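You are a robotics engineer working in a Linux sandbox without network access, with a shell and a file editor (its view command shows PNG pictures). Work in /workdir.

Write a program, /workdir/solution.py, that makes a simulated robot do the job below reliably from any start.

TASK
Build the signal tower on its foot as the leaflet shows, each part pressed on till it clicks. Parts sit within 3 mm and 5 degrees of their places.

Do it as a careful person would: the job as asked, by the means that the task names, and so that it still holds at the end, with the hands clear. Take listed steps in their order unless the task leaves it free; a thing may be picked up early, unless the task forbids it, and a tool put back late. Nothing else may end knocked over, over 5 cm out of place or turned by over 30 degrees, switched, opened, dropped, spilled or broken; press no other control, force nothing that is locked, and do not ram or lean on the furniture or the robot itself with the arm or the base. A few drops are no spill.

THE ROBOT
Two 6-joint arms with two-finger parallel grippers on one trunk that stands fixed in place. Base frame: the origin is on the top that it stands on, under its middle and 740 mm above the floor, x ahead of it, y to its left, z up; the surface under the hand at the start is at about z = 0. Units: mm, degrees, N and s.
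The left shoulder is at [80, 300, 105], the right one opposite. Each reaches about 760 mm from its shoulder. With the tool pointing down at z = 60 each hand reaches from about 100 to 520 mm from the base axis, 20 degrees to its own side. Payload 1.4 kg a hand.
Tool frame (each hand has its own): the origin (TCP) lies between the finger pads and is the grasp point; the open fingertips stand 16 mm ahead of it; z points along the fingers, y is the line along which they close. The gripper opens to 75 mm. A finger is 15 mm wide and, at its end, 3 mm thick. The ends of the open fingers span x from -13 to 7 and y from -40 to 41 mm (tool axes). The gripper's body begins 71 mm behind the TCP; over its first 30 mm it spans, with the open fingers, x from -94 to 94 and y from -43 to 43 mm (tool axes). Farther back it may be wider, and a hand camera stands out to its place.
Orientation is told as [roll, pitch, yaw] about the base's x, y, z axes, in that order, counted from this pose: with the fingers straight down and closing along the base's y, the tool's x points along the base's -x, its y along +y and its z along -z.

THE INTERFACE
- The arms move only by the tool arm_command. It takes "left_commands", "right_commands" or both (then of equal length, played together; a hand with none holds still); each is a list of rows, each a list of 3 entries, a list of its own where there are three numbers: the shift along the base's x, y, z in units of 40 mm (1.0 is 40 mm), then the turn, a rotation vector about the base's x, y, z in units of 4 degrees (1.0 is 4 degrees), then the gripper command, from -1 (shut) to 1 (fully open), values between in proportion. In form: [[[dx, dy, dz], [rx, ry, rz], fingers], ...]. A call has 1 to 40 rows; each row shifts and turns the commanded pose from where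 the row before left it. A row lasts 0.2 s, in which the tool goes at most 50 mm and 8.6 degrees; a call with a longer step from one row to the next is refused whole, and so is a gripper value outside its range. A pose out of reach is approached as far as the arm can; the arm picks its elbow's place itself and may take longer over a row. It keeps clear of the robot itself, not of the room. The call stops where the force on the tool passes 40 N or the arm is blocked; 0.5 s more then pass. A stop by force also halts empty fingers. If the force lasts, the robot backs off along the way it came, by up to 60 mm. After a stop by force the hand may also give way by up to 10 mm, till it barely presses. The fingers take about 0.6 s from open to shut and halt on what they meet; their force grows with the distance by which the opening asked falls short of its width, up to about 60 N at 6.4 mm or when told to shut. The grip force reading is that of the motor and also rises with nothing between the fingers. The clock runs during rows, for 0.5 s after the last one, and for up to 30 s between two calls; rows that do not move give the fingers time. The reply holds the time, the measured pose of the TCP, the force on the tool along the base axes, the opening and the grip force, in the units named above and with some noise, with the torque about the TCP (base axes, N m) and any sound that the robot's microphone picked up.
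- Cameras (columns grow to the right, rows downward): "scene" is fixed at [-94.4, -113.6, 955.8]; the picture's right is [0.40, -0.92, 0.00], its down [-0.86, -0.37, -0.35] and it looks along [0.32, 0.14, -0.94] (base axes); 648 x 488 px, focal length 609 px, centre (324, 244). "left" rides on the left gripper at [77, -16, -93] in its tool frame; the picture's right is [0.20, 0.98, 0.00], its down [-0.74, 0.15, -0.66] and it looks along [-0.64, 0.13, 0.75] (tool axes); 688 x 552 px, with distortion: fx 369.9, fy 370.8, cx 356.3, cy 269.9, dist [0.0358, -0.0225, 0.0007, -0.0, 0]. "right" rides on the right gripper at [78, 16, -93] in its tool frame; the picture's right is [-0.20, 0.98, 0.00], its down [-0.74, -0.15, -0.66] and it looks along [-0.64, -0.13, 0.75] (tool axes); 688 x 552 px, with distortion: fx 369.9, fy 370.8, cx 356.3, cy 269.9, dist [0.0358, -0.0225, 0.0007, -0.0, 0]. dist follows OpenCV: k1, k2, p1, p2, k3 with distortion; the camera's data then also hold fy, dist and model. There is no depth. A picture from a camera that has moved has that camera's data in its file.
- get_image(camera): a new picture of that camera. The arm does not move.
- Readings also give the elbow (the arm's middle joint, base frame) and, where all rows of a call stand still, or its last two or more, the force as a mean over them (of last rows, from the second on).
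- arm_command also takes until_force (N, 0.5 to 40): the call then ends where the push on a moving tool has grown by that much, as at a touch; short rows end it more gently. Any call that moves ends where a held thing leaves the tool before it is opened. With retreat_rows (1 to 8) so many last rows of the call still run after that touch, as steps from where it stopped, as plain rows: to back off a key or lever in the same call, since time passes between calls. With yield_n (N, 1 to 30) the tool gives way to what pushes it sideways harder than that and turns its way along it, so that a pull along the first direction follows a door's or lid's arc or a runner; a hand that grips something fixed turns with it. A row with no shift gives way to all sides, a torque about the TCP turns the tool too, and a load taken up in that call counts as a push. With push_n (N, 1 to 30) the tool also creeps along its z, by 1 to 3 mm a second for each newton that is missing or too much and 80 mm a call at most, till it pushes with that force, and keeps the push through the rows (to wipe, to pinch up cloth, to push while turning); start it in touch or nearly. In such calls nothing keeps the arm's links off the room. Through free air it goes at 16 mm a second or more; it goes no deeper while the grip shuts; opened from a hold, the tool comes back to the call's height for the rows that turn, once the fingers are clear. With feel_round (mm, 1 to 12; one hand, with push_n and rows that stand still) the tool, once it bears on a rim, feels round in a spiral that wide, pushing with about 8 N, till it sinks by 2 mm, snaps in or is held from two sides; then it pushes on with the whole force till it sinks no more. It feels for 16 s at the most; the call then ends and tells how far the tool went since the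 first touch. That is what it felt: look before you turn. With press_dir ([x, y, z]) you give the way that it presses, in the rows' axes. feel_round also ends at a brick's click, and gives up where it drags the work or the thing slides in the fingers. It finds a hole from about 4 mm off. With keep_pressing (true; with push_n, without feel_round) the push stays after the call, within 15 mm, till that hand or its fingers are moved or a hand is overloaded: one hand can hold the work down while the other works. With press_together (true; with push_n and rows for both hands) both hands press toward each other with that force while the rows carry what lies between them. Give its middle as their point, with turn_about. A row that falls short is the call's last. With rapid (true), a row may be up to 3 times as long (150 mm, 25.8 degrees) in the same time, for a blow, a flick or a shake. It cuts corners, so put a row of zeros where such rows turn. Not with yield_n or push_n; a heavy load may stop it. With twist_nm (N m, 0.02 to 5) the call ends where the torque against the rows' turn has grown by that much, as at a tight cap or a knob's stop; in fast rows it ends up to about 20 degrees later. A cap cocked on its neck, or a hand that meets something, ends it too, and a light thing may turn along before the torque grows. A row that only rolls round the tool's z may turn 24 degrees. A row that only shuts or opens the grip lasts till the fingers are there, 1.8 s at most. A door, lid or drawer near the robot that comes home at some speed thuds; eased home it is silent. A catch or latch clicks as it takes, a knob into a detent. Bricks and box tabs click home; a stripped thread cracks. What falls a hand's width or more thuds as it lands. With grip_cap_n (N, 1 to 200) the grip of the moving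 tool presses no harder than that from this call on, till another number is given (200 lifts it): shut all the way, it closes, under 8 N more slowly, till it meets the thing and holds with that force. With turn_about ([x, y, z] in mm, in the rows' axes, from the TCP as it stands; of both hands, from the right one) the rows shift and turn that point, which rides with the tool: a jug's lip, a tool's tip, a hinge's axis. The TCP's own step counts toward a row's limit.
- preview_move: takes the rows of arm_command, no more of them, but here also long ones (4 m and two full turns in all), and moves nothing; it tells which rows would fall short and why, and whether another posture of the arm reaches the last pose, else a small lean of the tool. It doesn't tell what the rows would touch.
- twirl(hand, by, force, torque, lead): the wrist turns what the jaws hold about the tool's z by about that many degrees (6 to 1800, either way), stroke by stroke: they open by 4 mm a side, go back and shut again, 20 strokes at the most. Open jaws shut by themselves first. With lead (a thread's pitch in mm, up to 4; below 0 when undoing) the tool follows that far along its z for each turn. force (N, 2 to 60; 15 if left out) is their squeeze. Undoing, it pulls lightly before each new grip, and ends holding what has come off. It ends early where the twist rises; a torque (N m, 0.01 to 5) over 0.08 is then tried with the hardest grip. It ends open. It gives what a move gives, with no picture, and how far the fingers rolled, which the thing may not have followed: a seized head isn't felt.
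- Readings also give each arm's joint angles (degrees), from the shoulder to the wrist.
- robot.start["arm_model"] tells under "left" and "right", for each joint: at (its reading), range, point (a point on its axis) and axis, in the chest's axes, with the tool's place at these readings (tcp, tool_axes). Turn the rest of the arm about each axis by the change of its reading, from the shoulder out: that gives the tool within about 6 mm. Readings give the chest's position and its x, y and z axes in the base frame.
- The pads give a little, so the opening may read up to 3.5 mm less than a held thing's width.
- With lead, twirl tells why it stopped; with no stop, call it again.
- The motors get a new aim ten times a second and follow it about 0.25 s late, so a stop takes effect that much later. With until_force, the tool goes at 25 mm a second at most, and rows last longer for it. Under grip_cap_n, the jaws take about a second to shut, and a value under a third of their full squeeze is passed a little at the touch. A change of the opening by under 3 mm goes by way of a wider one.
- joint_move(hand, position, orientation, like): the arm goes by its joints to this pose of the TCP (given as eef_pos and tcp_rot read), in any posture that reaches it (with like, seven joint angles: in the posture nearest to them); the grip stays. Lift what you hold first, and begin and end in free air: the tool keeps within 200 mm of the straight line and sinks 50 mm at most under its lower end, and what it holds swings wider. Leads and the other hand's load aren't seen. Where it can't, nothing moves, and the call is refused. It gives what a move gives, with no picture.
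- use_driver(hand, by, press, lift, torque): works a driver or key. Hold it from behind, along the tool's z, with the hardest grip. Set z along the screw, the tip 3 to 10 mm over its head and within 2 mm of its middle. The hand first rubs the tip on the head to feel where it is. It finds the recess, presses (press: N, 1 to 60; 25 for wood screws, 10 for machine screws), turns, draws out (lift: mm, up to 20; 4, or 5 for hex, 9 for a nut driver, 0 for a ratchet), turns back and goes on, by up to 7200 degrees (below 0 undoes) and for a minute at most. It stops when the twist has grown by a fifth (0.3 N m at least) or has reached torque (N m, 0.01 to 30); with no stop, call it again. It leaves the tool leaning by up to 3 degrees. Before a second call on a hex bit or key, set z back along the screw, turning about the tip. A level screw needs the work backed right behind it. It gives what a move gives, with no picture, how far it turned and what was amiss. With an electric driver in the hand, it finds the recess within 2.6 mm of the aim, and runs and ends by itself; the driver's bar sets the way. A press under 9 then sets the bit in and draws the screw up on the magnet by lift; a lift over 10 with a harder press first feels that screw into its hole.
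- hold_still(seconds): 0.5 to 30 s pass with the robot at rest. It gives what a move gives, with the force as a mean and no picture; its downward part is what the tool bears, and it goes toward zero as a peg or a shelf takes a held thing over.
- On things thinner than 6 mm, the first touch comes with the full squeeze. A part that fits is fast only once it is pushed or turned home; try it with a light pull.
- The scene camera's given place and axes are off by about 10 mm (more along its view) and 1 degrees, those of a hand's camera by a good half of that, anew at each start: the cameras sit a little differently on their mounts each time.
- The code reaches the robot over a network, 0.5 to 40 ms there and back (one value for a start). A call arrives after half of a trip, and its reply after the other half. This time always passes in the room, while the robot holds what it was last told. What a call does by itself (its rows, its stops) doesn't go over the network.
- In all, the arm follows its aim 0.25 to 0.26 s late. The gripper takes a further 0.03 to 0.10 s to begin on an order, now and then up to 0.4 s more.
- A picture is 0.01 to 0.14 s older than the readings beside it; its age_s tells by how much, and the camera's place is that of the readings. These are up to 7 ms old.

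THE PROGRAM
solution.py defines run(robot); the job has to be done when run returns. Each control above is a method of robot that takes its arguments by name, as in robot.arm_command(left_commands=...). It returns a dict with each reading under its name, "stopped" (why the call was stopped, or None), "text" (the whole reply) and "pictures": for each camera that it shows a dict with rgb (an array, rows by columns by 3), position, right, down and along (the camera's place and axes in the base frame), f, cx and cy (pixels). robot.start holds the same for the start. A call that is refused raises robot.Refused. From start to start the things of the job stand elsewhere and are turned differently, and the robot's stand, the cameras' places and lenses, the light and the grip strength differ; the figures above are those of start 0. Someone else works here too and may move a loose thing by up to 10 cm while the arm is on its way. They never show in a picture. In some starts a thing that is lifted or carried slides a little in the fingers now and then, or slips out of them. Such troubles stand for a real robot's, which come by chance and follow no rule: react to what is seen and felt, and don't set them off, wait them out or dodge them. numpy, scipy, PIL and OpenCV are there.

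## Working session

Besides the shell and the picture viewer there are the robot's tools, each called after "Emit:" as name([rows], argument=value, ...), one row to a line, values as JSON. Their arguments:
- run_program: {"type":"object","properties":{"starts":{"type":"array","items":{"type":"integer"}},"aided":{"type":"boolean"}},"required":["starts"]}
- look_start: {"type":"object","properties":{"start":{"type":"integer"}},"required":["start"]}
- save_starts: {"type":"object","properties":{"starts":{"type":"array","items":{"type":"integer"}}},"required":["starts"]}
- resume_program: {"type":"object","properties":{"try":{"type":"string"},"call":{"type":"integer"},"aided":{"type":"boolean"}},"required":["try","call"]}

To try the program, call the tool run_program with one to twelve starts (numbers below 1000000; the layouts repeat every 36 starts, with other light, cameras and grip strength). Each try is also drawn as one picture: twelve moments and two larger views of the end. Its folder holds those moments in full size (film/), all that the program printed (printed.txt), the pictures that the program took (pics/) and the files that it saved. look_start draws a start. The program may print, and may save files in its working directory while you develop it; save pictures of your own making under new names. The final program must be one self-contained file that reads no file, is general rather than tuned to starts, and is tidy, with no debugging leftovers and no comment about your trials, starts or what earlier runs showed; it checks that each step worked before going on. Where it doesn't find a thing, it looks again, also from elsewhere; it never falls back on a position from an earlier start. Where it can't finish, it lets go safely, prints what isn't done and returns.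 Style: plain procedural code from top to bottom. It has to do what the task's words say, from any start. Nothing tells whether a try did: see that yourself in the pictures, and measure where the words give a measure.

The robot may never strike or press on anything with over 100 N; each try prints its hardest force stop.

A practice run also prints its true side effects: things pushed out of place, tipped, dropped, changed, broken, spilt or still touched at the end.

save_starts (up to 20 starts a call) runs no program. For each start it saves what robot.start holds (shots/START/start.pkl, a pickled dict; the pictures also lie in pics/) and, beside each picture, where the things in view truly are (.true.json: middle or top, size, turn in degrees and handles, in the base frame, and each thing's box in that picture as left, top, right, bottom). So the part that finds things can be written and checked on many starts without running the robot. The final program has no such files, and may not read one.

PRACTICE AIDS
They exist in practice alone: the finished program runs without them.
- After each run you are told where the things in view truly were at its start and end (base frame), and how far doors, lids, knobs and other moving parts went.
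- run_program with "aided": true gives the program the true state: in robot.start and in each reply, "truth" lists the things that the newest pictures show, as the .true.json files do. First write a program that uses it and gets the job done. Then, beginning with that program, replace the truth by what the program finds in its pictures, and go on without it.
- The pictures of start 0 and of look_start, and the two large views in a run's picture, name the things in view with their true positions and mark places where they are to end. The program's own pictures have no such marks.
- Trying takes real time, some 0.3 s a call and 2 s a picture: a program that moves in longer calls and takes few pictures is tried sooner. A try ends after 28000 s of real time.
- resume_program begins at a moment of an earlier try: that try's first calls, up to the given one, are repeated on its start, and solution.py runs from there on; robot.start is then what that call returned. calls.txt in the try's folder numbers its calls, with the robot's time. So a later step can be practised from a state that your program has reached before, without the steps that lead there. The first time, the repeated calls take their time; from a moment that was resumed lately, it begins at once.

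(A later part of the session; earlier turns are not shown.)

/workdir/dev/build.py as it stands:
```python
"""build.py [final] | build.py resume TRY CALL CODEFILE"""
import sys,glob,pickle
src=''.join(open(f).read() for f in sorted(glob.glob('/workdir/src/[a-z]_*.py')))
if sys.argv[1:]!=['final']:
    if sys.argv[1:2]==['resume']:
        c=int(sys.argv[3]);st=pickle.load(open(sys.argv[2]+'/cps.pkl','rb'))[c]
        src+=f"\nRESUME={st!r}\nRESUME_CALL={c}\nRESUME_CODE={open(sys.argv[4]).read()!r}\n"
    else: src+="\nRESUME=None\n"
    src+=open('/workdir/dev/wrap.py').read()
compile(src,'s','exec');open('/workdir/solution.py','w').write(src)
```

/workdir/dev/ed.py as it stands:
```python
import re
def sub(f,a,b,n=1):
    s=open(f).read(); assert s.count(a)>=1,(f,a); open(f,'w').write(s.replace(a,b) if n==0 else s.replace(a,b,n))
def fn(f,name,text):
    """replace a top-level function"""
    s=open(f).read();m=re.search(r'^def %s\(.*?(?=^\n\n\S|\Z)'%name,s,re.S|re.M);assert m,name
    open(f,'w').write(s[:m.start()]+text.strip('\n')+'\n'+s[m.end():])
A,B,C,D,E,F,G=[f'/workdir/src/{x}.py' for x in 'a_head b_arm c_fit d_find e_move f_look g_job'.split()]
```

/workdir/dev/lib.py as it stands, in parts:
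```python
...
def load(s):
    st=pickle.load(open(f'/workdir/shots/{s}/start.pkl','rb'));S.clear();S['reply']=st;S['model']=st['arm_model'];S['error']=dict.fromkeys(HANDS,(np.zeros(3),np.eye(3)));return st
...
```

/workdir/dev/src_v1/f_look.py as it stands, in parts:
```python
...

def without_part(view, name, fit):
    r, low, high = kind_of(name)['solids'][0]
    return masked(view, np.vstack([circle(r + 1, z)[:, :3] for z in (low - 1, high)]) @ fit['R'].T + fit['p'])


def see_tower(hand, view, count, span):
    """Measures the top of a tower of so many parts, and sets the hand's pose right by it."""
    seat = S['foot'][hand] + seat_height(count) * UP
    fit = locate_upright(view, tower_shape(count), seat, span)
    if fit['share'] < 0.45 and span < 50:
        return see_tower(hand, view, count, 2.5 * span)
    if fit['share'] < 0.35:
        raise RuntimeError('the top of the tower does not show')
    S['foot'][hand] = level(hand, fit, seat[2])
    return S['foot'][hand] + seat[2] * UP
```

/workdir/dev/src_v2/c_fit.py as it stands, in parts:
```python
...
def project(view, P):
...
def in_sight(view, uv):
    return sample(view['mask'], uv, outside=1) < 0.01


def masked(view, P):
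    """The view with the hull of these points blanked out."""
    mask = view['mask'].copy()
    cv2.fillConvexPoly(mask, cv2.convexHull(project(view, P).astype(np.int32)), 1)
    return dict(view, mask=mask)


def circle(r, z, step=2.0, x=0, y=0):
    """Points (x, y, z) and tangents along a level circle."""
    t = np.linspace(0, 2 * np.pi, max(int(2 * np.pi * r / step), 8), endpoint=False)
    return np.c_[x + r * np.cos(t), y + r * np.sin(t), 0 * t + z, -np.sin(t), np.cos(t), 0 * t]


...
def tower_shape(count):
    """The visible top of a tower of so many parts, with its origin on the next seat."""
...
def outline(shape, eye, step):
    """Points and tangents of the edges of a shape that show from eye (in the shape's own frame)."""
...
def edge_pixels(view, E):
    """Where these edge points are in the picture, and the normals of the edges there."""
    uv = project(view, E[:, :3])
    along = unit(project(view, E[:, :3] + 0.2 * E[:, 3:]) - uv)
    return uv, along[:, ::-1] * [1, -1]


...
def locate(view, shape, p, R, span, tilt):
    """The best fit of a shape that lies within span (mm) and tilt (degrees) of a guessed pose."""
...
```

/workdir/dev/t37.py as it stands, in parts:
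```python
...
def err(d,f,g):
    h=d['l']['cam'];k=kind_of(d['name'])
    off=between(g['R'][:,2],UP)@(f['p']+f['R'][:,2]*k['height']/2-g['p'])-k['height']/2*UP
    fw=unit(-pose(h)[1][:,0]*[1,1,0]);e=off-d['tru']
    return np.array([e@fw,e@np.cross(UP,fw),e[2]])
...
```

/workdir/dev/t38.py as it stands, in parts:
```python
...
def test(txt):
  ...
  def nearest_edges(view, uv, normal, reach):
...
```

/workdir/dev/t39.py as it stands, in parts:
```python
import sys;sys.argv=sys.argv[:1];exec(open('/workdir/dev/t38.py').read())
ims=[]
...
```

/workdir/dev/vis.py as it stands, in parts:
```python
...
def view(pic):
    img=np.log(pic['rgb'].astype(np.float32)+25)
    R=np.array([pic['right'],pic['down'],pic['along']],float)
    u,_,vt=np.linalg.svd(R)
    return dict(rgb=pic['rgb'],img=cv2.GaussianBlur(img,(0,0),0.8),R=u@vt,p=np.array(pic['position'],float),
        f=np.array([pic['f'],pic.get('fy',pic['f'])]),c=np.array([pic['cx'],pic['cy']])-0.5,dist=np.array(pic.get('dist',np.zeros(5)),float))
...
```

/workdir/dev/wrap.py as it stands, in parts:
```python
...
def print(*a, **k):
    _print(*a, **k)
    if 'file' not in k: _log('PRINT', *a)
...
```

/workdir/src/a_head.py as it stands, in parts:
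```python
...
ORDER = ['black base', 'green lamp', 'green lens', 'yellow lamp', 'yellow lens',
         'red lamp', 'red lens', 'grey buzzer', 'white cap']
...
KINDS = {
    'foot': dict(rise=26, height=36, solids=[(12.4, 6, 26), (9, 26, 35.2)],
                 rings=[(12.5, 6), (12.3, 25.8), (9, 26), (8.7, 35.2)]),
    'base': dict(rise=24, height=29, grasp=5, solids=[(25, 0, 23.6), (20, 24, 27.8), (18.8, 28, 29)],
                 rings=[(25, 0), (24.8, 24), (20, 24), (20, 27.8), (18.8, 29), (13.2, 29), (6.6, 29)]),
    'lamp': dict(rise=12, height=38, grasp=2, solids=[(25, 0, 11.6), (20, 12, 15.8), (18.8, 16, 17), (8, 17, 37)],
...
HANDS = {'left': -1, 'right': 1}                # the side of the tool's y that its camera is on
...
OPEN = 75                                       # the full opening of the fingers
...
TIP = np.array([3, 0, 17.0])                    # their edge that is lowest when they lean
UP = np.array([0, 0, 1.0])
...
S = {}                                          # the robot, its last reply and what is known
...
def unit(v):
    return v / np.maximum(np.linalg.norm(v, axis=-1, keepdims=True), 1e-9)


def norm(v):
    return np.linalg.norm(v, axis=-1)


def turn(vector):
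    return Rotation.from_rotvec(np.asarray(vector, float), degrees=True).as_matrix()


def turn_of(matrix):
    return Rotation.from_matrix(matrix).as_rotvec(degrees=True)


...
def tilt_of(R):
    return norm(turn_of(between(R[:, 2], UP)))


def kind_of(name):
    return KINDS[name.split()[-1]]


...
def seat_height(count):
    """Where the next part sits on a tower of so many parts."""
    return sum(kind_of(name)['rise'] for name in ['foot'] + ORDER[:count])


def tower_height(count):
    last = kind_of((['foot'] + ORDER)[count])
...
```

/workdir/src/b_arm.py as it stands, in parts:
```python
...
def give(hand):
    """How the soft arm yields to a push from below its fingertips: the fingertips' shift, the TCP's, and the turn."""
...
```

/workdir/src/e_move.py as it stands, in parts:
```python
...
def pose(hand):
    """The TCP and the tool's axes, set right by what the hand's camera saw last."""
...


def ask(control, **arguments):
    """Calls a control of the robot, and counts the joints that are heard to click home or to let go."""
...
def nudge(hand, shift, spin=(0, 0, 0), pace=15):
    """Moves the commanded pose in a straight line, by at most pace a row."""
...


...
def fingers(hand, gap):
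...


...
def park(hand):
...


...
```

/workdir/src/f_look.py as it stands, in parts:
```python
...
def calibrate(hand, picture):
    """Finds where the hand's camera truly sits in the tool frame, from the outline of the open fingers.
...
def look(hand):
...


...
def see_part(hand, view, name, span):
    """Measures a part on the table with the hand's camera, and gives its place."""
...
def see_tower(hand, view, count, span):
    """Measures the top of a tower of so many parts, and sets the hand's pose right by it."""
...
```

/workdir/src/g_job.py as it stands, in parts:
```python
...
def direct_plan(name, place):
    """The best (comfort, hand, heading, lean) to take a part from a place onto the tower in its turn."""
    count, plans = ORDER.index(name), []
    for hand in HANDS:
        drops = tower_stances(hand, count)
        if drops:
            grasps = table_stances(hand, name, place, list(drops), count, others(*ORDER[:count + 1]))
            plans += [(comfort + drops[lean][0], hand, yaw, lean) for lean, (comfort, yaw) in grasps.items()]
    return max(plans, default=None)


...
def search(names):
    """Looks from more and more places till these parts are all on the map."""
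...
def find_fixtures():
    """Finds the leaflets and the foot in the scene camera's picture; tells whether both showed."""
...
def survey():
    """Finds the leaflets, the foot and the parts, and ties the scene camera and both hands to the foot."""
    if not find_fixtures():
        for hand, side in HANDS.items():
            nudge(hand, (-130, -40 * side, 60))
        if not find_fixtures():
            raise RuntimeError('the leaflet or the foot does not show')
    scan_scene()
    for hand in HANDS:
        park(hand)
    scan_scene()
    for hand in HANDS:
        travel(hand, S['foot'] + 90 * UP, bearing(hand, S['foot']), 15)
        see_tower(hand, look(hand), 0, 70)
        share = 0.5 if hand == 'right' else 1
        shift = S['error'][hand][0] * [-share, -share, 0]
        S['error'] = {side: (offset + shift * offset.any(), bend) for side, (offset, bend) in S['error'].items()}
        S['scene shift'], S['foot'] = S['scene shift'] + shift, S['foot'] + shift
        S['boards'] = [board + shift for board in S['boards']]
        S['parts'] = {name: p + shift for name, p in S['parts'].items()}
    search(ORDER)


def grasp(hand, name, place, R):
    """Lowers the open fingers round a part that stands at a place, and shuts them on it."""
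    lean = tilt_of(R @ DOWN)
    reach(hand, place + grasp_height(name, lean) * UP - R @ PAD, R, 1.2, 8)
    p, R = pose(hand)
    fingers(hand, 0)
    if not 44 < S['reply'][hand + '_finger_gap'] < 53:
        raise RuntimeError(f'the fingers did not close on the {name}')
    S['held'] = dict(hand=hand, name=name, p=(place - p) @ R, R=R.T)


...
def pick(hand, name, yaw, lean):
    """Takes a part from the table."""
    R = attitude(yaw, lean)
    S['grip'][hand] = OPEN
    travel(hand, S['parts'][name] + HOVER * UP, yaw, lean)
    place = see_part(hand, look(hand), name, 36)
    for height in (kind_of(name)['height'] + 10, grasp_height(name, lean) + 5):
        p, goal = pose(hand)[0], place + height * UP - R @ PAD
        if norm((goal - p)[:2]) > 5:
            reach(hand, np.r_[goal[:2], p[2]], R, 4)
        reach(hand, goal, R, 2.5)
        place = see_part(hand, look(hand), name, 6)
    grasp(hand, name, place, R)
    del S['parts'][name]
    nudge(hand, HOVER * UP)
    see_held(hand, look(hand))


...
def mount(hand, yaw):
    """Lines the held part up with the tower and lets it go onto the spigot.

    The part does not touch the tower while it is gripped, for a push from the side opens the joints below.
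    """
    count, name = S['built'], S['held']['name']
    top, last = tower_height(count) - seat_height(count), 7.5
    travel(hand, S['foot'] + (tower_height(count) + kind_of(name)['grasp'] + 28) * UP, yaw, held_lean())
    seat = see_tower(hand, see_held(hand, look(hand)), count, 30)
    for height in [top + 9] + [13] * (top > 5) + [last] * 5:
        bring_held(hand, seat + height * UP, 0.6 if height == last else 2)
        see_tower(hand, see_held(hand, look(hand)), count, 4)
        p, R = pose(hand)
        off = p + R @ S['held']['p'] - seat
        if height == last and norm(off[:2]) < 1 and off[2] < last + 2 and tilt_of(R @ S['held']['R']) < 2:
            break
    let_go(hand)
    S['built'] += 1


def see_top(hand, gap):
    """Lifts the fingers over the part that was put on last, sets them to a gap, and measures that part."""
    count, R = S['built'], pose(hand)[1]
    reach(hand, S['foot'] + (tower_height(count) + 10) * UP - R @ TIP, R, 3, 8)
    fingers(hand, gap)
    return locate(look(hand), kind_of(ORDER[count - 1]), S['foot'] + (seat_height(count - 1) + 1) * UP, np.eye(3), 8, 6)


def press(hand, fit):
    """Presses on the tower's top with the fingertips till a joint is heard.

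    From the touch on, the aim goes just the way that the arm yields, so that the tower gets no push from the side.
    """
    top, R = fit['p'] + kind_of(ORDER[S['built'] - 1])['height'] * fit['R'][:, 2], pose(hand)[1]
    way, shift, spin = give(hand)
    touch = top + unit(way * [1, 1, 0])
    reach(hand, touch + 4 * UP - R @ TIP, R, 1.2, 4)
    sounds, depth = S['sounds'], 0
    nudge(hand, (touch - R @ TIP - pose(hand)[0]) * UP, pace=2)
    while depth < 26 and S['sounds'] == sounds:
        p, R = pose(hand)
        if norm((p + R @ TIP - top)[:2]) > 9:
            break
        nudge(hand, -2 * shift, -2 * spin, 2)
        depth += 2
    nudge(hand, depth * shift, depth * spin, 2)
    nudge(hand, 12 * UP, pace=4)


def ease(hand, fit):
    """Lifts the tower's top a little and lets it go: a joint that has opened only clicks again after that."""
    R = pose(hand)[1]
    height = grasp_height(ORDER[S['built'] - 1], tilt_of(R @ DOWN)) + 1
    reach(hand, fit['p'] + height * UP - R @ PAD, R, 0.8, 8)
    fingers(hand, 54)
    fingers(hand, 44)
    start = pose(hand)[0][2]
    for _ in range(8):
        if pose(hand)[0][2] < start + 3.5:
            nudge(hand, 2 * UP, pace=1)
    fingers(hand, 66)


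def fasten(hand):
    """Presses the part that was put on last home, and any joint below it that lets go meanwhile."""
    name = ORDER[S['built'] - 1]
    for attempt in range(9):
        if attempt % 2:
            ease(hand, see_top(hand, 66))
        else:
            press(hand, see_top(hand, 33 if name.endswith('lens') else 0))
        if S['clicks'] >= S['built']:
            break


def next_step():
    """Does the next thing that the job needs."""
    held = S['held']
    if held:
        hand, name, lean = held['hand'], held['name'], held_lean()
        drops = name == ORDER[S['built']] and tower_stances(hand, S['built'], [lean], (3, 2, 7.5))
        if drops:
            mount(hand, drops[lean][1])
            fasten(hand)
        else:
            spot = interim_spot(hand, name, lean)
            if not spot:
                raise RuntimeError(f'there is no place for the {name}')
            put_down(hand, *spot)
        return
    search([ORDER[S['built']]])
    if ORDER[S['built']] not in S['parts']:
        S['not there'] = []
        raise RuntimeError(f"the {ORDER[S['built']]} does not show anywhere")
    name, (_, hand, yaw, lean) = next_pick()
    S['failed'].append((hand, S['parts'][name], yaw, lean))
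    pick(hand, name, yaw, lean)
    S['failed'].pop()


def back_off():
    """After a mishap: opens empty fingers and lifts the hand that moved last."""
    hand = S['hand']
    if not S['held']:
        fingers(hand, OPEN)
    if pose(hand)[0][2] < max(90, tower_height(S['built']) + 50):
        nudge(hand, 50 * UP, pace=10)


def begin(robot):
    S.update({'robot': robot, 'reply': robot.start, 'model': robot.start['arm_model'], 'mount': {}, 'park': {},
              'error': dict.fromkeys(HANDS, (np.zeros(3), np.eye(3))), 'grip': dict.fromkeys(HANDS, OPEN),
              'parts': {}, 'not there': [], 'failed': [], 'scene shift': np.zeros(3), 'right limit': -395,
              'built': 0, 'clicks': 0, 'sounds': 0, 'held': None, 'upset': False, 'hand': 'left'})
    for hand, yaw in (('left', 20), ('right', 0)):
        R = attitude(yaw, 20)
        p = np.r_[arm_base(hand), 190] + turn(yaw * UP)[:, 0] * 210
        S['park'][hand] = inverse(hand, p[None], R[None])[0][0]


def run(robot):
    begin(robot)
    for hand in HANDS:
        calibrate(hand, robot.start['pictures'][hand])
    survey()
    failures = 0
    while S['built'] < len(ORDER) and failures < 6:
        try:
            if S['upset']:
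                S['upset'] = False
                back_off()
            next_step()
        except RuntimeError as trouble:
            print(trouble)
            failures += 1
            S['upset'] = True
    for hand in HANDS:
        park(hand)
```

View /workdir/dev/v.png

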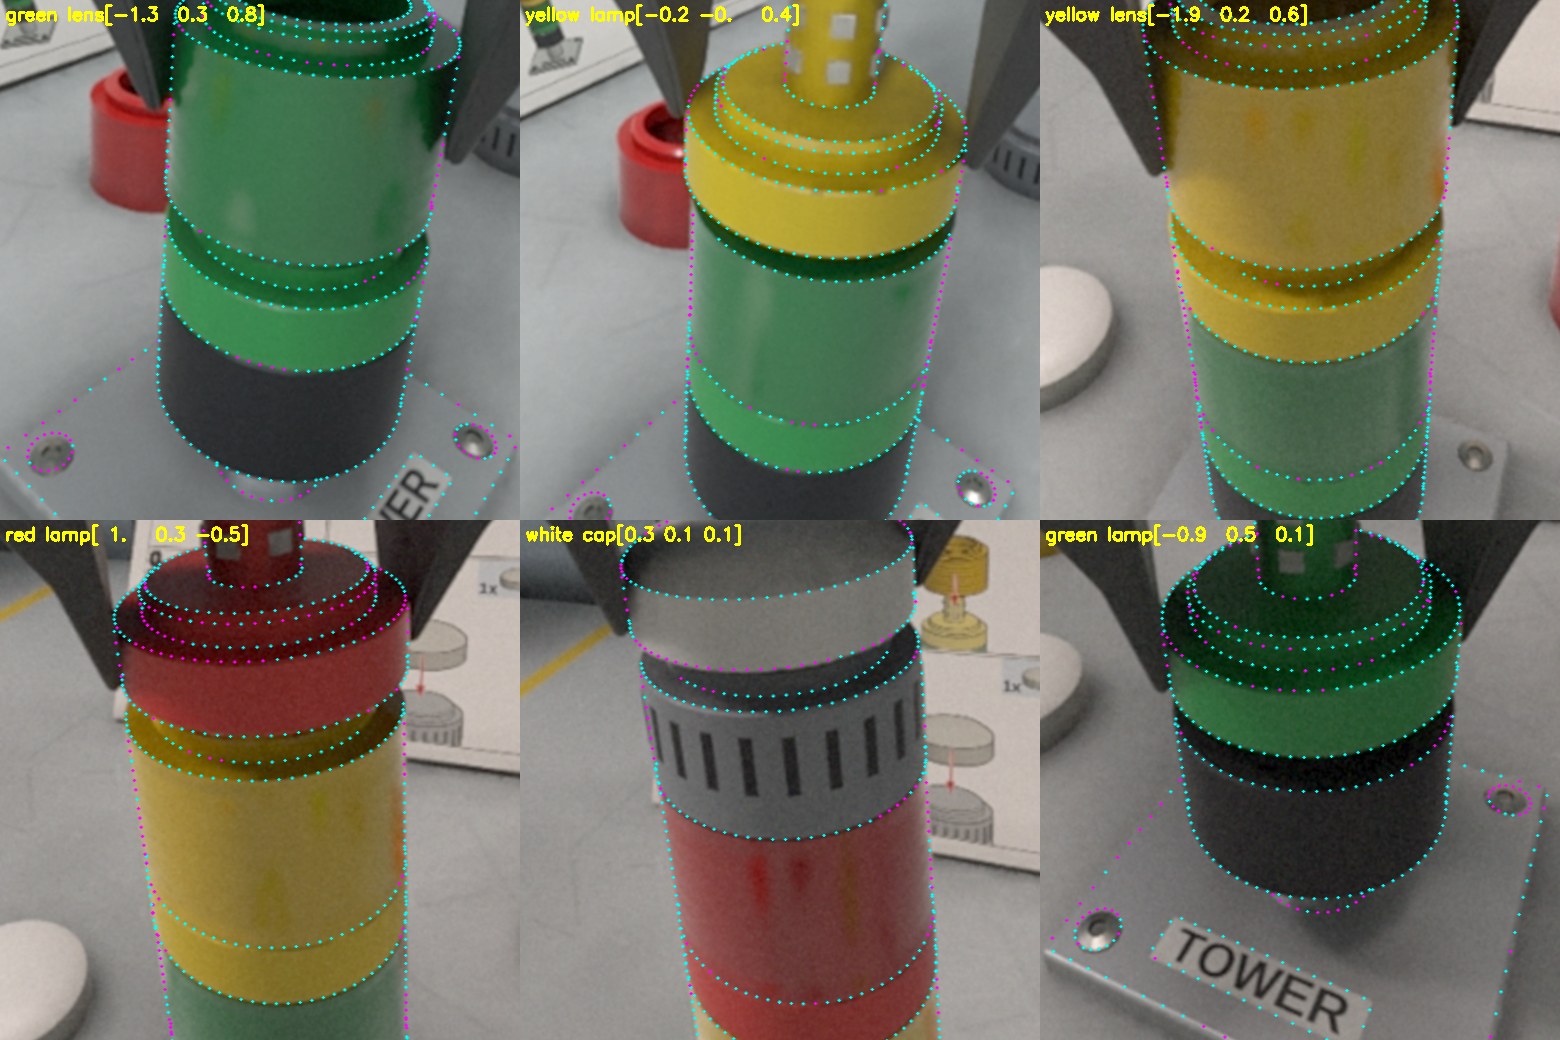

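```bash
cd /workdir && cat > dev/t40.py <<'E'
import sys;sys.argv=sys.argv[:1];exec(open('/workdir/dev/t38.py').read())
import copy
# parameters: (kind,'rings'|'solids',index,slot)
PAR=[]
for k in ('base','lamp','lens','buzzer','cap'):
    KINDS[k]['rings']=[list(r) for r in KINDS[k]['rings']];KINDS[k]['solids']=[list(r) for r in KINDS[k]['solids']]
def label(names,E,z0):
    """for edge points in the shape frame: key (kind,type,r,z)"""
    keys=[]
    for e in E:
        r=np.hypot(e[0],e[1]);key=None;z=z0
        for nme in names:
            k=nme.split()[-1]
            if k!='foot':
                if abs(e[5])>.99:
                    for i,(rr,lo,hi) in enumerate(KINDS[k]['solids']):
                        if abs(rr-r)<.01 and lo<e[2]-z<hi: key=(k,'solids',i)
                else:
                    for i,(rr,h) in enumerate(KINDS[k]['rings']):
                        if abs(rr-r)<.01 and abs(h-e[2]+z)<.01 and abs(e[5])<1e-6: key=(k,'rings',i)
            z+=KINDS[k]['rise']
        keys.append(key)
    return keys
KEYS=[(k,t,i) for k in ('base','lamp','lens','buzzer','cap') for t in ('rings','solids') for i in range(len(KINDS[k][t]))]
N=2*len(KEYS)
def rows(view,shape,names,z0,p,R,reach):
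    E0=outline(shape,(view['p']-p)@R,2.0);E=np.c_[E0[:,:3]@R.T+p,E0[:,3:]@R.T];uv,n=edge_pixels(view,E);keep=in_sight(view,uv)
    E0,P,uv,n=E0[keep],E[keep,:3],uv[keep],n[keep]
    off,st=nearest_edges(view,uv,n,reach)
    moves=np.array([0*P+e for e in np.eye(3)]+[np.cross(e,P-p)*np.pi/180 for e in R.T]+[unit(E0[:,:3]*[1,1,0])@R.T,0*P+R[:,2]])
    J=((project(view,P+.1*moves)-uv)*n).sum(2).T*10
    G=np.zeros((len(P),N))
    for j,key in enumerate(label(names,E0,z0)):
        if key: q=2*KEYS.index(key);G[j,q]=J[j,6];G[j,q+1]=J[j,7]*(key[1]=='rings')
    w=.5*np.clip(st/.1,0,1)**2/(1+(off/(.5*reach))**2)**2
    return J[:,:6],G,off,w
K0=copy.deepcopy(KINDS);cum=np.zeros(N)
V=[d for d in V if norm(d['e'])<3.2]
for it,reach in enumerate((3,2.5,2,2,1.5,1.5,1.5)):
    H=np.eye(N)/0.3**2*20;b=-H@cum;keep=[]
    for d in V:
        S.clear();S.update(d['S']);f,g=d['f'],d['g'];n=d['n'];k=kind_of(d['name'])
        names=(['foot']+ORDER[:n])[-4:]
        J1,G1,o1,w1=rows(d['v'],k,[d['name']],0,f['p'],f['R'],reach)
        J2,G2,o2,w2=rows(d['w'],tower_shape(n),names,-sum(kind_of(x)['rise'] for x in names),g['p'],g['R'],reach)
        e0=err(d,f,g);Je=np.zeros((3,12))
        for j in range(12):
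            x=np.eye(12)[j]*.01
            Je[:,j]=(err(d,dict(p=f['p']+x[:3],R=f['R']@turn(x[3:6])),dict(p=g['p']+x[6:9],R=g['R']@turn(x[9:])))-e0)*100
        A=np.vstack([np.c_[J1,0*J1,G1],np.c_[0*J2,J2,G2],np.c_[Je,np.zeros((3,N))]]);o=np.r_[o1,o2,-e0];w=np.r_[w1,w2,[20]*3]
        M=A.T@(A*w[:,None]);v=A.T@(w*o);M[:12,:12]+=np.eye(12)*.05
        X=np.linalg.solve(M[:12,:12],np.c_[M[:12,12:],v[:12]])
        H+=M[12:,12:]-M[12:,:12]@X[:,:-1];b+=v[12:]-M[12:,:12]@X[:,-1];keep.append(X)
    y=np.linalg.solve(H,b);cum+=y
    for d,X in zip(V,keep):
        x=X[:,-1]-X[:,:-1]@y;f,g=d['f'],d['g']
        d['f']=dict(f,p=f['p']+x[:3],R=f['R']@turn(x[3:6]));d['g']=dict(g,p=g['p']+x[6:9],R=g['R']@turn(x[9:]))
    for q,(k,t,i) in enumerate(KEYS):
        KINDS[k][t][i][0]+=y[2*q]
        if t=='rings': KINDS[k][t][i][1]+=y[2*q+1]
for k in ('base','lamp','lens','buzzer','cap'):
    for t in ('rings','solids'): print(k,t,np.round(KINDS[k][t],2).tolist(),'\n     was',K0[k][t])
test('fitted')
E
time python3 dev/t40.py
```

```text
base rings [[24.89, 0.06], [24.73, 24.06], [20.05, 23.98], [20.12, 27.76], [18.79, 28.98], [13.17, 29.03], [6.61, 29.01]] 
     was [[25, 0], [24.8, 24], [20, 24], [20, 27.8], [18.8, 29], [13.2, 29], [6.6, 29]]
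base solids [[24.88, 0.0, 23.6], [20.01, 24.0, 27.8], [18.8, 28.0, 29.0]] 
     was [[25, 0, 23.6], [20, 24, 27.8], [18.8, 28, 29]]
lamp rings [[24.96, -0.05], [24.62, 12.0], [20.12, 12.05], [20.16, 15.84], [18.77, 16.99], [7.99, 17.01], [7.92, 37.09], [6.94, 38.1]] 
     was [[25, 0], [24.7, 12], [20, 12], [20, 15.8], [18.8, 17], [8, 17], [8, 37], [7, 38]]
lamp solids [[24.85, 0.0, 11.6], [20.08, 12.0, 15.8], [18.8, 16.0, 17.0], [7.92, 17.0, 37.0]] 
     was [[25, 0, 11.6], [20, 12, 15.8], [18.8, 16, 17], [8, 17, 37]]
lens rings [[24.98, -0.2], [24.94, 32.01], [20.1, 32.07], [20.11, 35.88], [18.75, 36.92], [15.84, 37.09]] 
     was [[24.9, 0], [24.7, 32], [20, 32], [20, 35.8], [18.8, 37], [15.7, 37]]
lens solids [[24.76, 0.0, 31.8], [20.02, 32.0, 35.8], [18.8, 36.0, 37.0]] 
     was [[24.8, 0, 31.8], [20, 32, 35.8], [18.8, 36, 37]]
buzzer rings [[24.99, 0.04], [24.66, 21.97], [20.08, 21.98], [20.08, 25.78], [18.8, 26.98]] 
     was [[25, 0], [24.7, 22], [20, 22], [20, 25.8], [18.8, 27]]
buzzer solids [[25.07, 0.0, 21.6], [20.02, 22.0, 25.8], [18.8, 26.0, 27.0]] 
     was [[25, 0, 21.6], [20, 22, 25.8], [18.8, 26, 27]]
cap rings [[25.09, -0.18], [24.88, 11.11]] 
     was [[25, 0], [24.9, 11]]
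cap solids [[25.05, 0.0, 11.0]] 
     was [[25, 0, 11]]
fitted rms [0.69 0.29 0.53] [0.798 0.77 ]
   green lamp 8 [-0.5  0.1  0.1] [0.4 0.2 0.6]
   green lens 11 [-0.9 -0.1  0.3] [0.4 0.3 0.5]
   yellow lamp 10 [-0.8  0.   0.5] [0.4 0.3 0.3]
   yellow lens 10 [-0.7 -0.1 -0.1] [0.3 0.1 0.3]
   red lamp 7 [ 0.   0.2 -0.4] [0.7 0.3 0.6]
   red lens 6 [-0.1 -0.1 -0.4] [0.3 0.4 0.4]
   grey buzzer 7 [-0.8  0.1 -0.2] [0.5 0.4 0.3]
   white cap 8 [-0.9  0.1  0.2] [0.5 0.2 0.2]
real	0m11.299s
user	0m17.081s
sys	0m1.046s
```

```bash
cd /workdir && sed -i 's/\[20\]\*3/[150]*3/' dev/t40.py && python3 dev/t40.py | grep -v was
```

```text
base rings [[24.9, 0.07], [24.74, 24.04], [20.04, 23.99], [20.11, 27.76], [18.79, 28.98], [13.17, 29.03], [6.61, 29.01]] 
base solids [[24.89, 0.0, 23.6], [20.01, 24.0, 27.8], [18.8, 28.0, 29.0]] 
lamp rings [[24.97, -0.04], [24.63, 12.01], [20.12, 12.06], [20.17, 15.84], [18.78, 16.99], [7.99, 17.01], [7.93, 37.09], [6.94, 38.11]] 
lamp solids [[24.88, 0.0, 11.6], [20.08, 12.0, 15.8], [18.8, 16.0, 17.0], [7.92, 17.0, 37.0]] 
lens rings [[25.02, -0.19], [24.95, 32.02], [20.11, 32.07], [20.11, 35.88], [18.76, 36.92], [15.84, 37.09]] 
lens solids [[24.78, 0.0, 31.8], [20.01, 32.0, 35.8], [18.8, 36.0, 37.0]] 
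buzzer rings [[25.02, 0.03], [24.68, 21.97], [20.08, 21.98], [20.09, 25.78], [18.8, 26.96]] 
buzzer solids [[25.09, 0.0, 21.6], [20.02, 22.0, 25.8], [18.8, 26.0, 27.0]] 
cap rings [[25.1, -0.18], [24.89, 11.1]] 
cap solids [[25.05, 0.0, 11.0]] 
fitted rms [0.72 0.28 0.54] [0.798 0.771]
   green lamp 8 [-0.4 -0.   0.3] [0.4 0.2 0.5]
   green lens 11 [-0.8 -0.1  0.4] [0.4 0.3 0.5]
   yellow lamp 10 [-0.9  0.   0.5] [0.4 0.3 0.4]
   yellow lens 10 [-0.8 -0.1  0.1] [0.3 0.1 0.3]
   red lamp 7 [ 0.1  0.2 -0.5] [0.7 0.3 0.7]
   red lens 6 [-0.1 -0.1 -0.4] [0.4 0.4 0.4]
   grey buzzer 7 [-0.7  0.1 -0.2] [0.5 0.4 0.3]
   white cap 8 [-1.   0.1  0.3] [0.5 0.2 0.2]
```

```bash
cd /workdir && cp -r src dev/src_v3 && cat > dev/e1.py <<'E'
exec(open('dev/ed.py').read())
s=open(A).read()
a=s.index("    'base': dict");b=s.index("}\nRADIUS")
s=s[:a]+"""    'base': dict(rise=24, height=29, grasp=5, solids=[(24.9, 0, 23.6), (20, 24, 27.8), (18.8, 28, 29)],
                 rings=[(24.9, 0), (24.75, 24), (20, 24), (20.1, 27.8), (18.8, 29), (13.2, 29), (6.6, 29)]),
    'lamp': dict(rise=12, height=38, grasp=2, solids=[(24.9, 0, 11.6), (20.1, 12, 15.8), (18.8, 16, 17), (7.9, 17, 37)],
                 rings=[(25, 0), (24.65, 12), (20.1, 12), (20.2, 15.8), (18.8, 17), (8, 17), (7.9, 37), (6.9, 38)]),
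    'lens': dict(rise=32, height=37, grasp=8, solids=[(24.8, 0, 31.8), (20, 32, 35.8), (18.8, 36, 37)],
                 rings=[(25.05, -0.2), (25, 32), (20.1, 32), (20.1, 35.9), (18.8, 37), (15.85, 37)]),
    'buzzer': dict(rise=22, height=27, grasp=4, solids=[(25.1, 0, 21.6), (20, 22, 25.8), (18.8, 26, 27)],
                   rings=[(25, 0), (24.7, 22), (20.1, 22), (20.1, 25.8), (18.8, 27)]),
    'cap': dict(rise=17, height=17, grasp=1.5, solids=[(25.1, 0, 11)], rings=[(25.15, -0.2), (24.95, 11.1)],
                dome=(25, 6.5, 10.5)),
"""+s[b:]
open(A,'w').write(s)

fn(F,'see_held','''
def without_part(view, name, fit):
    r, low, high = kind_of(name)['solids'][0]
    return masked(view, np.vstack([circle(r + 1, z)[:, :3] for z in (low - 1, high)]) @ fit['R'].T + fit['p'])


def near_or_far(view, name, p, R, span):
    """Fits a part close to where it should be, unless one that has slid or tipped suits the picture clearly better."""
    fit = locate(view, kind_of(name), p, R, span, span / 2)
    if fit['share'] < 0.65:
        far = locate(view, kind_of(name), p, R, 16, 12)
        if far['score'] > 1.12 * fit['score']:
            return far
    return fit


def see_held(hand, view):
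    """Measures how the part sits in the fingers; gives the view without it."""
    held, (p, R) = S['held'], pose(hand)
    fit = near_or_far(view, held['name'], p + R @ held['p'], R @ held['R'], 4)
    if fit['share'] < 0.45:
        raise RuntimeError(f"the {held['name']} does not show between the fingers")
    held.update(p=(fit['p'] - p) @ R, R=turn(turn_of(R.T @ fit['R'])))
    return without_part(view, held['name'], fit)
''')

fn(G,'see_top','''
def see_top(hand, gap):
    """Lifts the fingers over the part that was put on last, sets them to a gap, and gives its place and axes."""
    count, R = S['built'] - 1, pose(hand)[1]
    reach(hand, S['foot'] + (tower_height(count + 1) + 10) * UP - R @ TIP, R, 3, 8)
    fingers(hand, gap)
    view, (p, R) = look(hand), pose(hand)
    fit = near_or_far(view, ORDER[count], S['foot'] + (seat_height(count) + 1) * UP, np.eye(3), 12)
    if fit['share'] < 0.55:
        see_tower(hand, view, count, 12)
        S['built'] = count
        raise RuntimeError(f'the {ORDER[count]} has not stayed on the tower')
    see_tower(hand, without_part(view, ORDER[count], fit), count, 8)
    p_new, R_new = pose(hand)
    return p_new + R_new @ R.T @ (fit['p'] - p), R_new @ R.T @ fit['R']
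''')
sub(G,"def press(hand, fit):","def press(hand, top):")
sub(G,"""    top, R = fit['p'] + kind_of(ORDER[S['built'] - 1])['height'] * fit['R'][:, 2], pose(hand)[1]
    way, shift, spin = give(hand)
""","""    R, (way, shift, spin) = pose(hand)[1], give(hand)
""")
sub(G,"        if norm((p + R @ TIP - top)[:2]) > 9:","        if norm((p + R @ TIP - top)[:2]) > 9 or S['reply'][hand + '_force'][2] > 24:")
sub(G,"def ease(hand, fit):","def ease(hand, place):")
sub(G,"reach(hand, fit['p'] + height * UP","reach(hand, place + height * UP")
fn(G,'fasten','''
def fasten(hand):
    """One try at making the last part click, and any joint below it that has let go."""
    count = S['built'] - 1
    name, pressing = ORDER[count], not S['pressed']
    place, axes = see_top(hand, 66 if not pressing else 33 if name.endswith('lens') else 0)
    off = place - S['foot'] - seat_height(count) * UP
    S['pressed'] = False
    if tilt_of(axes) > 4 or off[2] > 4.5:
        print(f'the {name} sits askew')
        fingers(hand, 66)
        grasp(hand, name, place, axes, pose(hand)[1])
        S['built'] = count
        nudge(hand, (tower_height(count) - seat_height(count) + 20) * UP, pace=3)
    elif pressing:
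        S['pressed'] = True
        press(hand, place + kind_of(name)['height'] * axes[:, 2])
    else:
        ease(hand, place)
''')
sub(G,"def grasp(hand, name, place, R):","def grasp(hand, name, place, axes, R):")
sub(G,"S['held'] = dict(hand=hand, name=name, p=(place - p) @ R, R=R.T)","S['held'] = dict(hand=hand, name=name, p=(place - p) @ R, R=R.T @ axes)")
sub(G,"grasp(hand, name, place, R)\n    del","grasp(hand, name, place, np.eye(3), R)\n    del")
sub(G,"    S['built'] += 1\n","    S['built'], S['pressed'] = count + 1, False\n")
sub(G,"""            mount(hand, drops[lean][1])
            fasten(hand)
""","""            mount(hand, drops[lean][1])
""")
sub(G,"""        return
    search([ORDER[S['built']]])
""","""        return
    if S['clicks'] < S['built']:
        fasten(S['hand'])
        return
    search([ORDER[S['built']]])
""")
sub(G,"""    place = see_part(hand, look(hand), name, 36)
""","""    expected, place = S['parts'][name], see_part(hand, look(hand), name, 36)
    if norm(place - expected) > 20:
        raise RuntimeError(f'the {name} has been moved')
""")
sub(G,"""    S['failed'].append((hand, S['parts'][name], yaw, lean))
    pick(hand, name, yaw, lean)
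    S['failed'].pop()
""","""    S['failed'].append((hand, S['parts'][name], yaw, lean))
    pick(hand, name, yaw, lean)
    S['failed'].pop()
""")
sub(G,"""    if not find_fixtures():
        for hand, side""","""    for hand in HANDS:
        for _ in range(3):
            if calibrate(hand, ask('get_image', camera=hand)['pictures'][hand]) > 0.85:
                break
            nudge(hand, (-40, 0, 15))
    if not find_fixtures():
        for hand, side""")
sub(G,"'built': 0, 'clicks': 0, 'sounds': 0, 'held': None, 'upset': False, 'hand': 'left'}","'built': 0, 'clicks': 0, 'sounds': 0, 'held': None, 'pressed': False, 'hand': 'left'}")
fn(G,'back_off','''
def back_off():
    """After a mishap: opens empty fingers and lifts the hand that moved last, as far as it goes."""
    hand = S['hand']
    with suppress(RuntimeError):
        if not S['held']:
            fingers(hand, OPEN)
        if pose(hand)[0][2] < max(90, tower_height(S['built']) + 50):
            nudge(hand, 50 * UP, pace=10)
''')
sub(A,"import re\n","import re\nfrom contextlib import suppress\n")
fn(G,'run','''
def run(robot):
    begin(robot)
    survey()
    failures = 0
    for _ in range(80):
        if min(S['built'], S['clicks']) >= len(ORDER) or failures > 10:
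            break
        try:
            next_step()
        except RuntimeError as trouble:
            print(trouble)
            failures += 1
            back_off()
    for hand in HANDS:
        park(hand)
''')
E
python3 dev/e1.py && cat > dev/r8.py <<'E'
S['sounds']=0;S['pressed']=False
for _ in range(8):
    if min(S['built'],S['clicks'])>=9: break
    try: next_step()
    except RuntimeError as t: print(t);back_off()
nudge(S['hand'],20*UP);look(S['hand'])
E
python3 -c "
import pickle
for r in ('022_start22','022_start0'):
    c=pickle.load(open(f'runs/{r}/cps.pkl','rb'));print(r,[(k,pickle.loads(v)['built'],pickle.loads(v)['clicks']) for k,v in c.items() if k>295])"
python3 dev/build.py resume runs/022_start22 300 dev/r8.py
```

```text
022_start22 [(300, 9, 8), (303, 9, 8), (317, 9, 8)]
022_start0 [(300, 8, 8), (304, 8, 8), (313, 9, 8), (316, 9, 8), (328, 9, 8)]
```

Emit:
resume_program(try="022_start22", call=300, aided=true)

```text
start 22: the program ran to its end; ended at 382 s after 38 calls; force stops 0; side effects: none; picture: runs/029_start22/film.png
truly, at the start (base frame, mm): black terminal base middle [331.0, 123.0, 15.0], turned -178.0 degrees; green lamp unit middle [187.0, -315.0, 19.0], turned 170.0 degrees; green lens middle [151.0, -173.0, 19.0], turned 75.0 degrees; yellow lamp unit middle [104.0, 93.0, 19.0], turned 71.0 degrees; yellow lens middle [396.0, 46.0, 19.0], turned -106.0 degrees; red lamp unit middle [60.0, -105.0, 19.0], turned 93.0 degrees; red lens middle [383.0, -197.0, 19.0], turned -131.0 degrees; grey buzzer middle [291.0, -321.0, 14.0], turned 165.0 degrees; white top cap middle [296.0, -26.0, 9.0], turned -40.0 degrees; orange finger pin middle [320.0, 305.0, 24.0], turned -90.0 degrees; orange finger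 pin middle [320.0, 345.0, 24.0], turned -90.0 degrees; orange finger pin middle [320.0, 385.0, 24.0], turned -90.0 degrees; orange finger pin middle [320.0, 425.0, 24.0], turned -90.0 degrees; leaflet middle [570.0, -158.0, 133.0], turned -85.0 degrees; leaflet middle [549.0, 570.0, 133.0], turned -90.0 degrees
truly, at the end (base frame, mm): black terminal base middle [280.0, -130.0, 41.0], turned 162.0 degrees; green lamp unit middle [280.0, -130.0, 69.0], turned -172.0 degrees; green lens middle [280.0, -130.0, 81.0], turned 92.0 degrees; yellow lamp unit middle [280.0, -130.0, 113.0], turned 131.0 degrees; yellow lens middle [280.0, -130.0, 125.0], turned -98.0 degrees; red lamp unit middle [280.0, -130.0, 158.0], turned -3.0 degrees; red lens middle [280.0, -130.0, 169.0], turned -111.0 degrees; grey buzzer middle [280.0, -130.0, 196.0], turned -138.0 degrees; white top cap middle [280.0, -130.0, 213.0], turned 23.0 degrees; brass air fitting middle [225.0, 362.0, 20.0], turned -90.0 degrees; brass air fitting middle [225.0, 408.0, 20.0], turned -90.0 degrees; orange finger pin middle [320.0, 385.0, 24.0], turned -90.0 degrees; orange finger pin middle [320.0, 345.0, 24.0], turned -90.0 degrees; orange finger pin middle [320.0, 425.0, 24.0], turned -90.0 degrees; orange finger pin middle [320.0, 305.0, 24.0], turned -90.0 degrees; leaflet middle [570.0, -158.0, 133.0], turned -85.0 degrees
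the white cap sits askew
END built 9 clicks 9 calls 338 pics 6 real 65 cpu 2
```

```bash
cd /workdir && awk -F'[][]' '$2>=316 && $2<=330' runs/022_start0/log.txt | cut -c1-150; python3 dev/build.py resume runs/022_start0 328 dev/r8.py
```

```text
[316]    pic right ('grey buzz', [230.0, -30.0, 196.0], 183.0, 0) ('white top', [230.0, -30.0, 215.0], 206.0, 0)
[316]   locate (8, 6) share 0.86 7.4 d [-0.3,-0.9,1.3] tilt [-0.8,-1.1]
[316] PRESS right
[317]    mv r 2 [2.5,3.3,-3.9] > [231.1,-34.0,241.3] [4.0,-34.0,55.7] F [-0.1,-0.6,1.8] g 0.0
[318]    mv r 1 [0.7,0.7,-0.6] > [231.7,-33.5,240.9] [4.0,-34.0,55.6] F [-0.1,-1.2,0.4] g 0.0
[319]    mv r 6 [-4.4,-7.5,-5.7] > [230.8,-36.0,237.1] [4.0,-32.7,55.6] F [0.2,1.1,2.7] g 0.0
[320]    mv r 2 [-1.5,-2.5,-1.9] > [231.1,-36.9,236.9] [3.8,-32.4,55.5] F [-1.3,0.8,1.7] g 0.0
[321]    mv r 2 [-1.5,-2.5,-1.9] > [230.6,-36.7,236.6] [3.8,-32.4,55.7] F [0.2,1.5,6.0] g 0.0
[322]    mv r 2 [-1.5,-2.5,-1.9] > [231.4,-36.5,236.2] [3.8,-32.3,55.6] F [-0.6,-1.2,4.2] g 0.0
[323]    mv r 2 [-1.5,-2.5,-1.9] > [230.9,-37.1,236.1] [3.7,-32.1,55.7] F [0.7,1.5,7.9] g 0.0
[324]    mv r 2 [-1.5,-2.5,-1.9] > [231.2,-37.2,235.6] [3.8,-32.3,55.6] F [1.1,1.1,10.3] g 0.0
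[325]    mv r 2 [-1.5,-2.5,-1.9] > [231.0,-37.4,235.5] [3.7,-31.8,55.6] F [0.3,-0.6,8.6] g 0.0
[326]    mv r 2 [-1.5,-2.5,-1.9] > [230.1,-37.7,233.9] [3.7,-31.9,55.8] F [-0.7,-0.3,8.7] g 0.0 heard: snap
[327]    mv r 12 [14.6,24.8,18.9] > [232.7,-32.2,240.9] [4.1,-33.5,55.5] F [-0.2,-0.2,-1.1] g 0.0 heard: pop
[327] PRINT [327] heard: pop
[328]    mv r 3 [0.0,0.0,20.0] > [233.6,-30.4,261.8] [4.1,-34.2,55.6] F [-1.1,-2.6,-2.2] g 0.0
[328] PARK left
[328] PARK right
[329]    mv r 11 [36.4,-269.6,-71.8] > [271.7,-300.4,189.7] [0.4,-19.8,-0.1] F [2.6,0.6,2.1] g 0.0
```

Emit:
resume_program(try="022_start0", call=328, aided=true)

```text
start 0: the program ran to its end; ended at 536 s after 127 calls; force stops 0; side effects: none; picture: runs/030_start0/film.png
truly, at the start (base frame, mm): black terminal base middle [314.0, 103.0, 15.0], turned 6.0 degrees; green lamp unit middle [34.0, -101.0, 19.0], turned -60.0 degrees; green lens middle [271.0, 300.0, 19.0], turned -11.0 degrees; yellow lamp unit middle [98.0, 41.0, 19.0], turned 122.0 degrees; yellow lens middle [270.0, 189.0, 19.0], turned 150.0 degrees; red lamp unit middle [168.0, -102.0, 19.0], turned 132.0 degrees; red lens middle [240.0, -188.0, 19.0], turned 45.0 degrees; grey buzzer middle [355.0, -85.0, 14.0], turned -179.0 degrees; white top cap middle [115.0, 165.0, 9.0], turned 162.0 degrees; orange finger pin middle [270.0, 405.0, 24.0], turned -90.0 degrees; leaflet middle [523.0, -130.0, 133.0], turned -88.0 degrees; brass air fitting middle [175.0, 462.0, 20.0], turned -90.0 degrees; brass air fitting middle [175.0, 508.0, 20.0], turned -90.0 degrees; leaflet middle [499.0, 670.0, 133.0], turned -90.0 degrees
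truly, at the end (base frame, mm): black terminal base middle [230.0, -30.0, 41.0], turned -19.0 degrees; green lamp unit middle [230.0, -30.0, 69.0], turned -16.0 degrees; green lens middle [230.0, -30.0, 81.0], turned -101.0 degrees; yellow lamp unit middle [230.0, -30.0, 113.0], turned -143.0 degrees; yellow lens middle [230.0, -30.0, 125.0], turned 139.0 degrees; red lamp unit middle [230.0, -30.0, 158.0], turned -170.0 degrees; red lens middle [230.0, -30.0, 169.0], turned 25.0 degrees; grey buzzer middle [230.0, -30.0, 196.0], turned -174.0 degrees; white top cap middle [230.0, -30.0, 213.0], turned 121.0 degrees; orange finger pin middle [270.0, 405.0, 24.0], turned -90.0 degrees; orange finger pin middle [270.0, 445.0, 24.0], turned -90.0 degrees; orange finger pin middle [270.0, 485.0, 24.0], turned -90.0 degrees; brass air fitting middle [175.0, 462.0, 20.0], turned -90.0 degrees; orange finger pin middle [270.0, 525.0, 24.0], turned -90.0 degrees; brass air fitting middle [175.0, 508.0, 20.0], turned -90.0 degrees; leaflet middle [523.0, -130.0, 133.0], turned -88.0 degrees
END built 9 clicks 8 calls 455 pics 9 real 232 cpu 4
```

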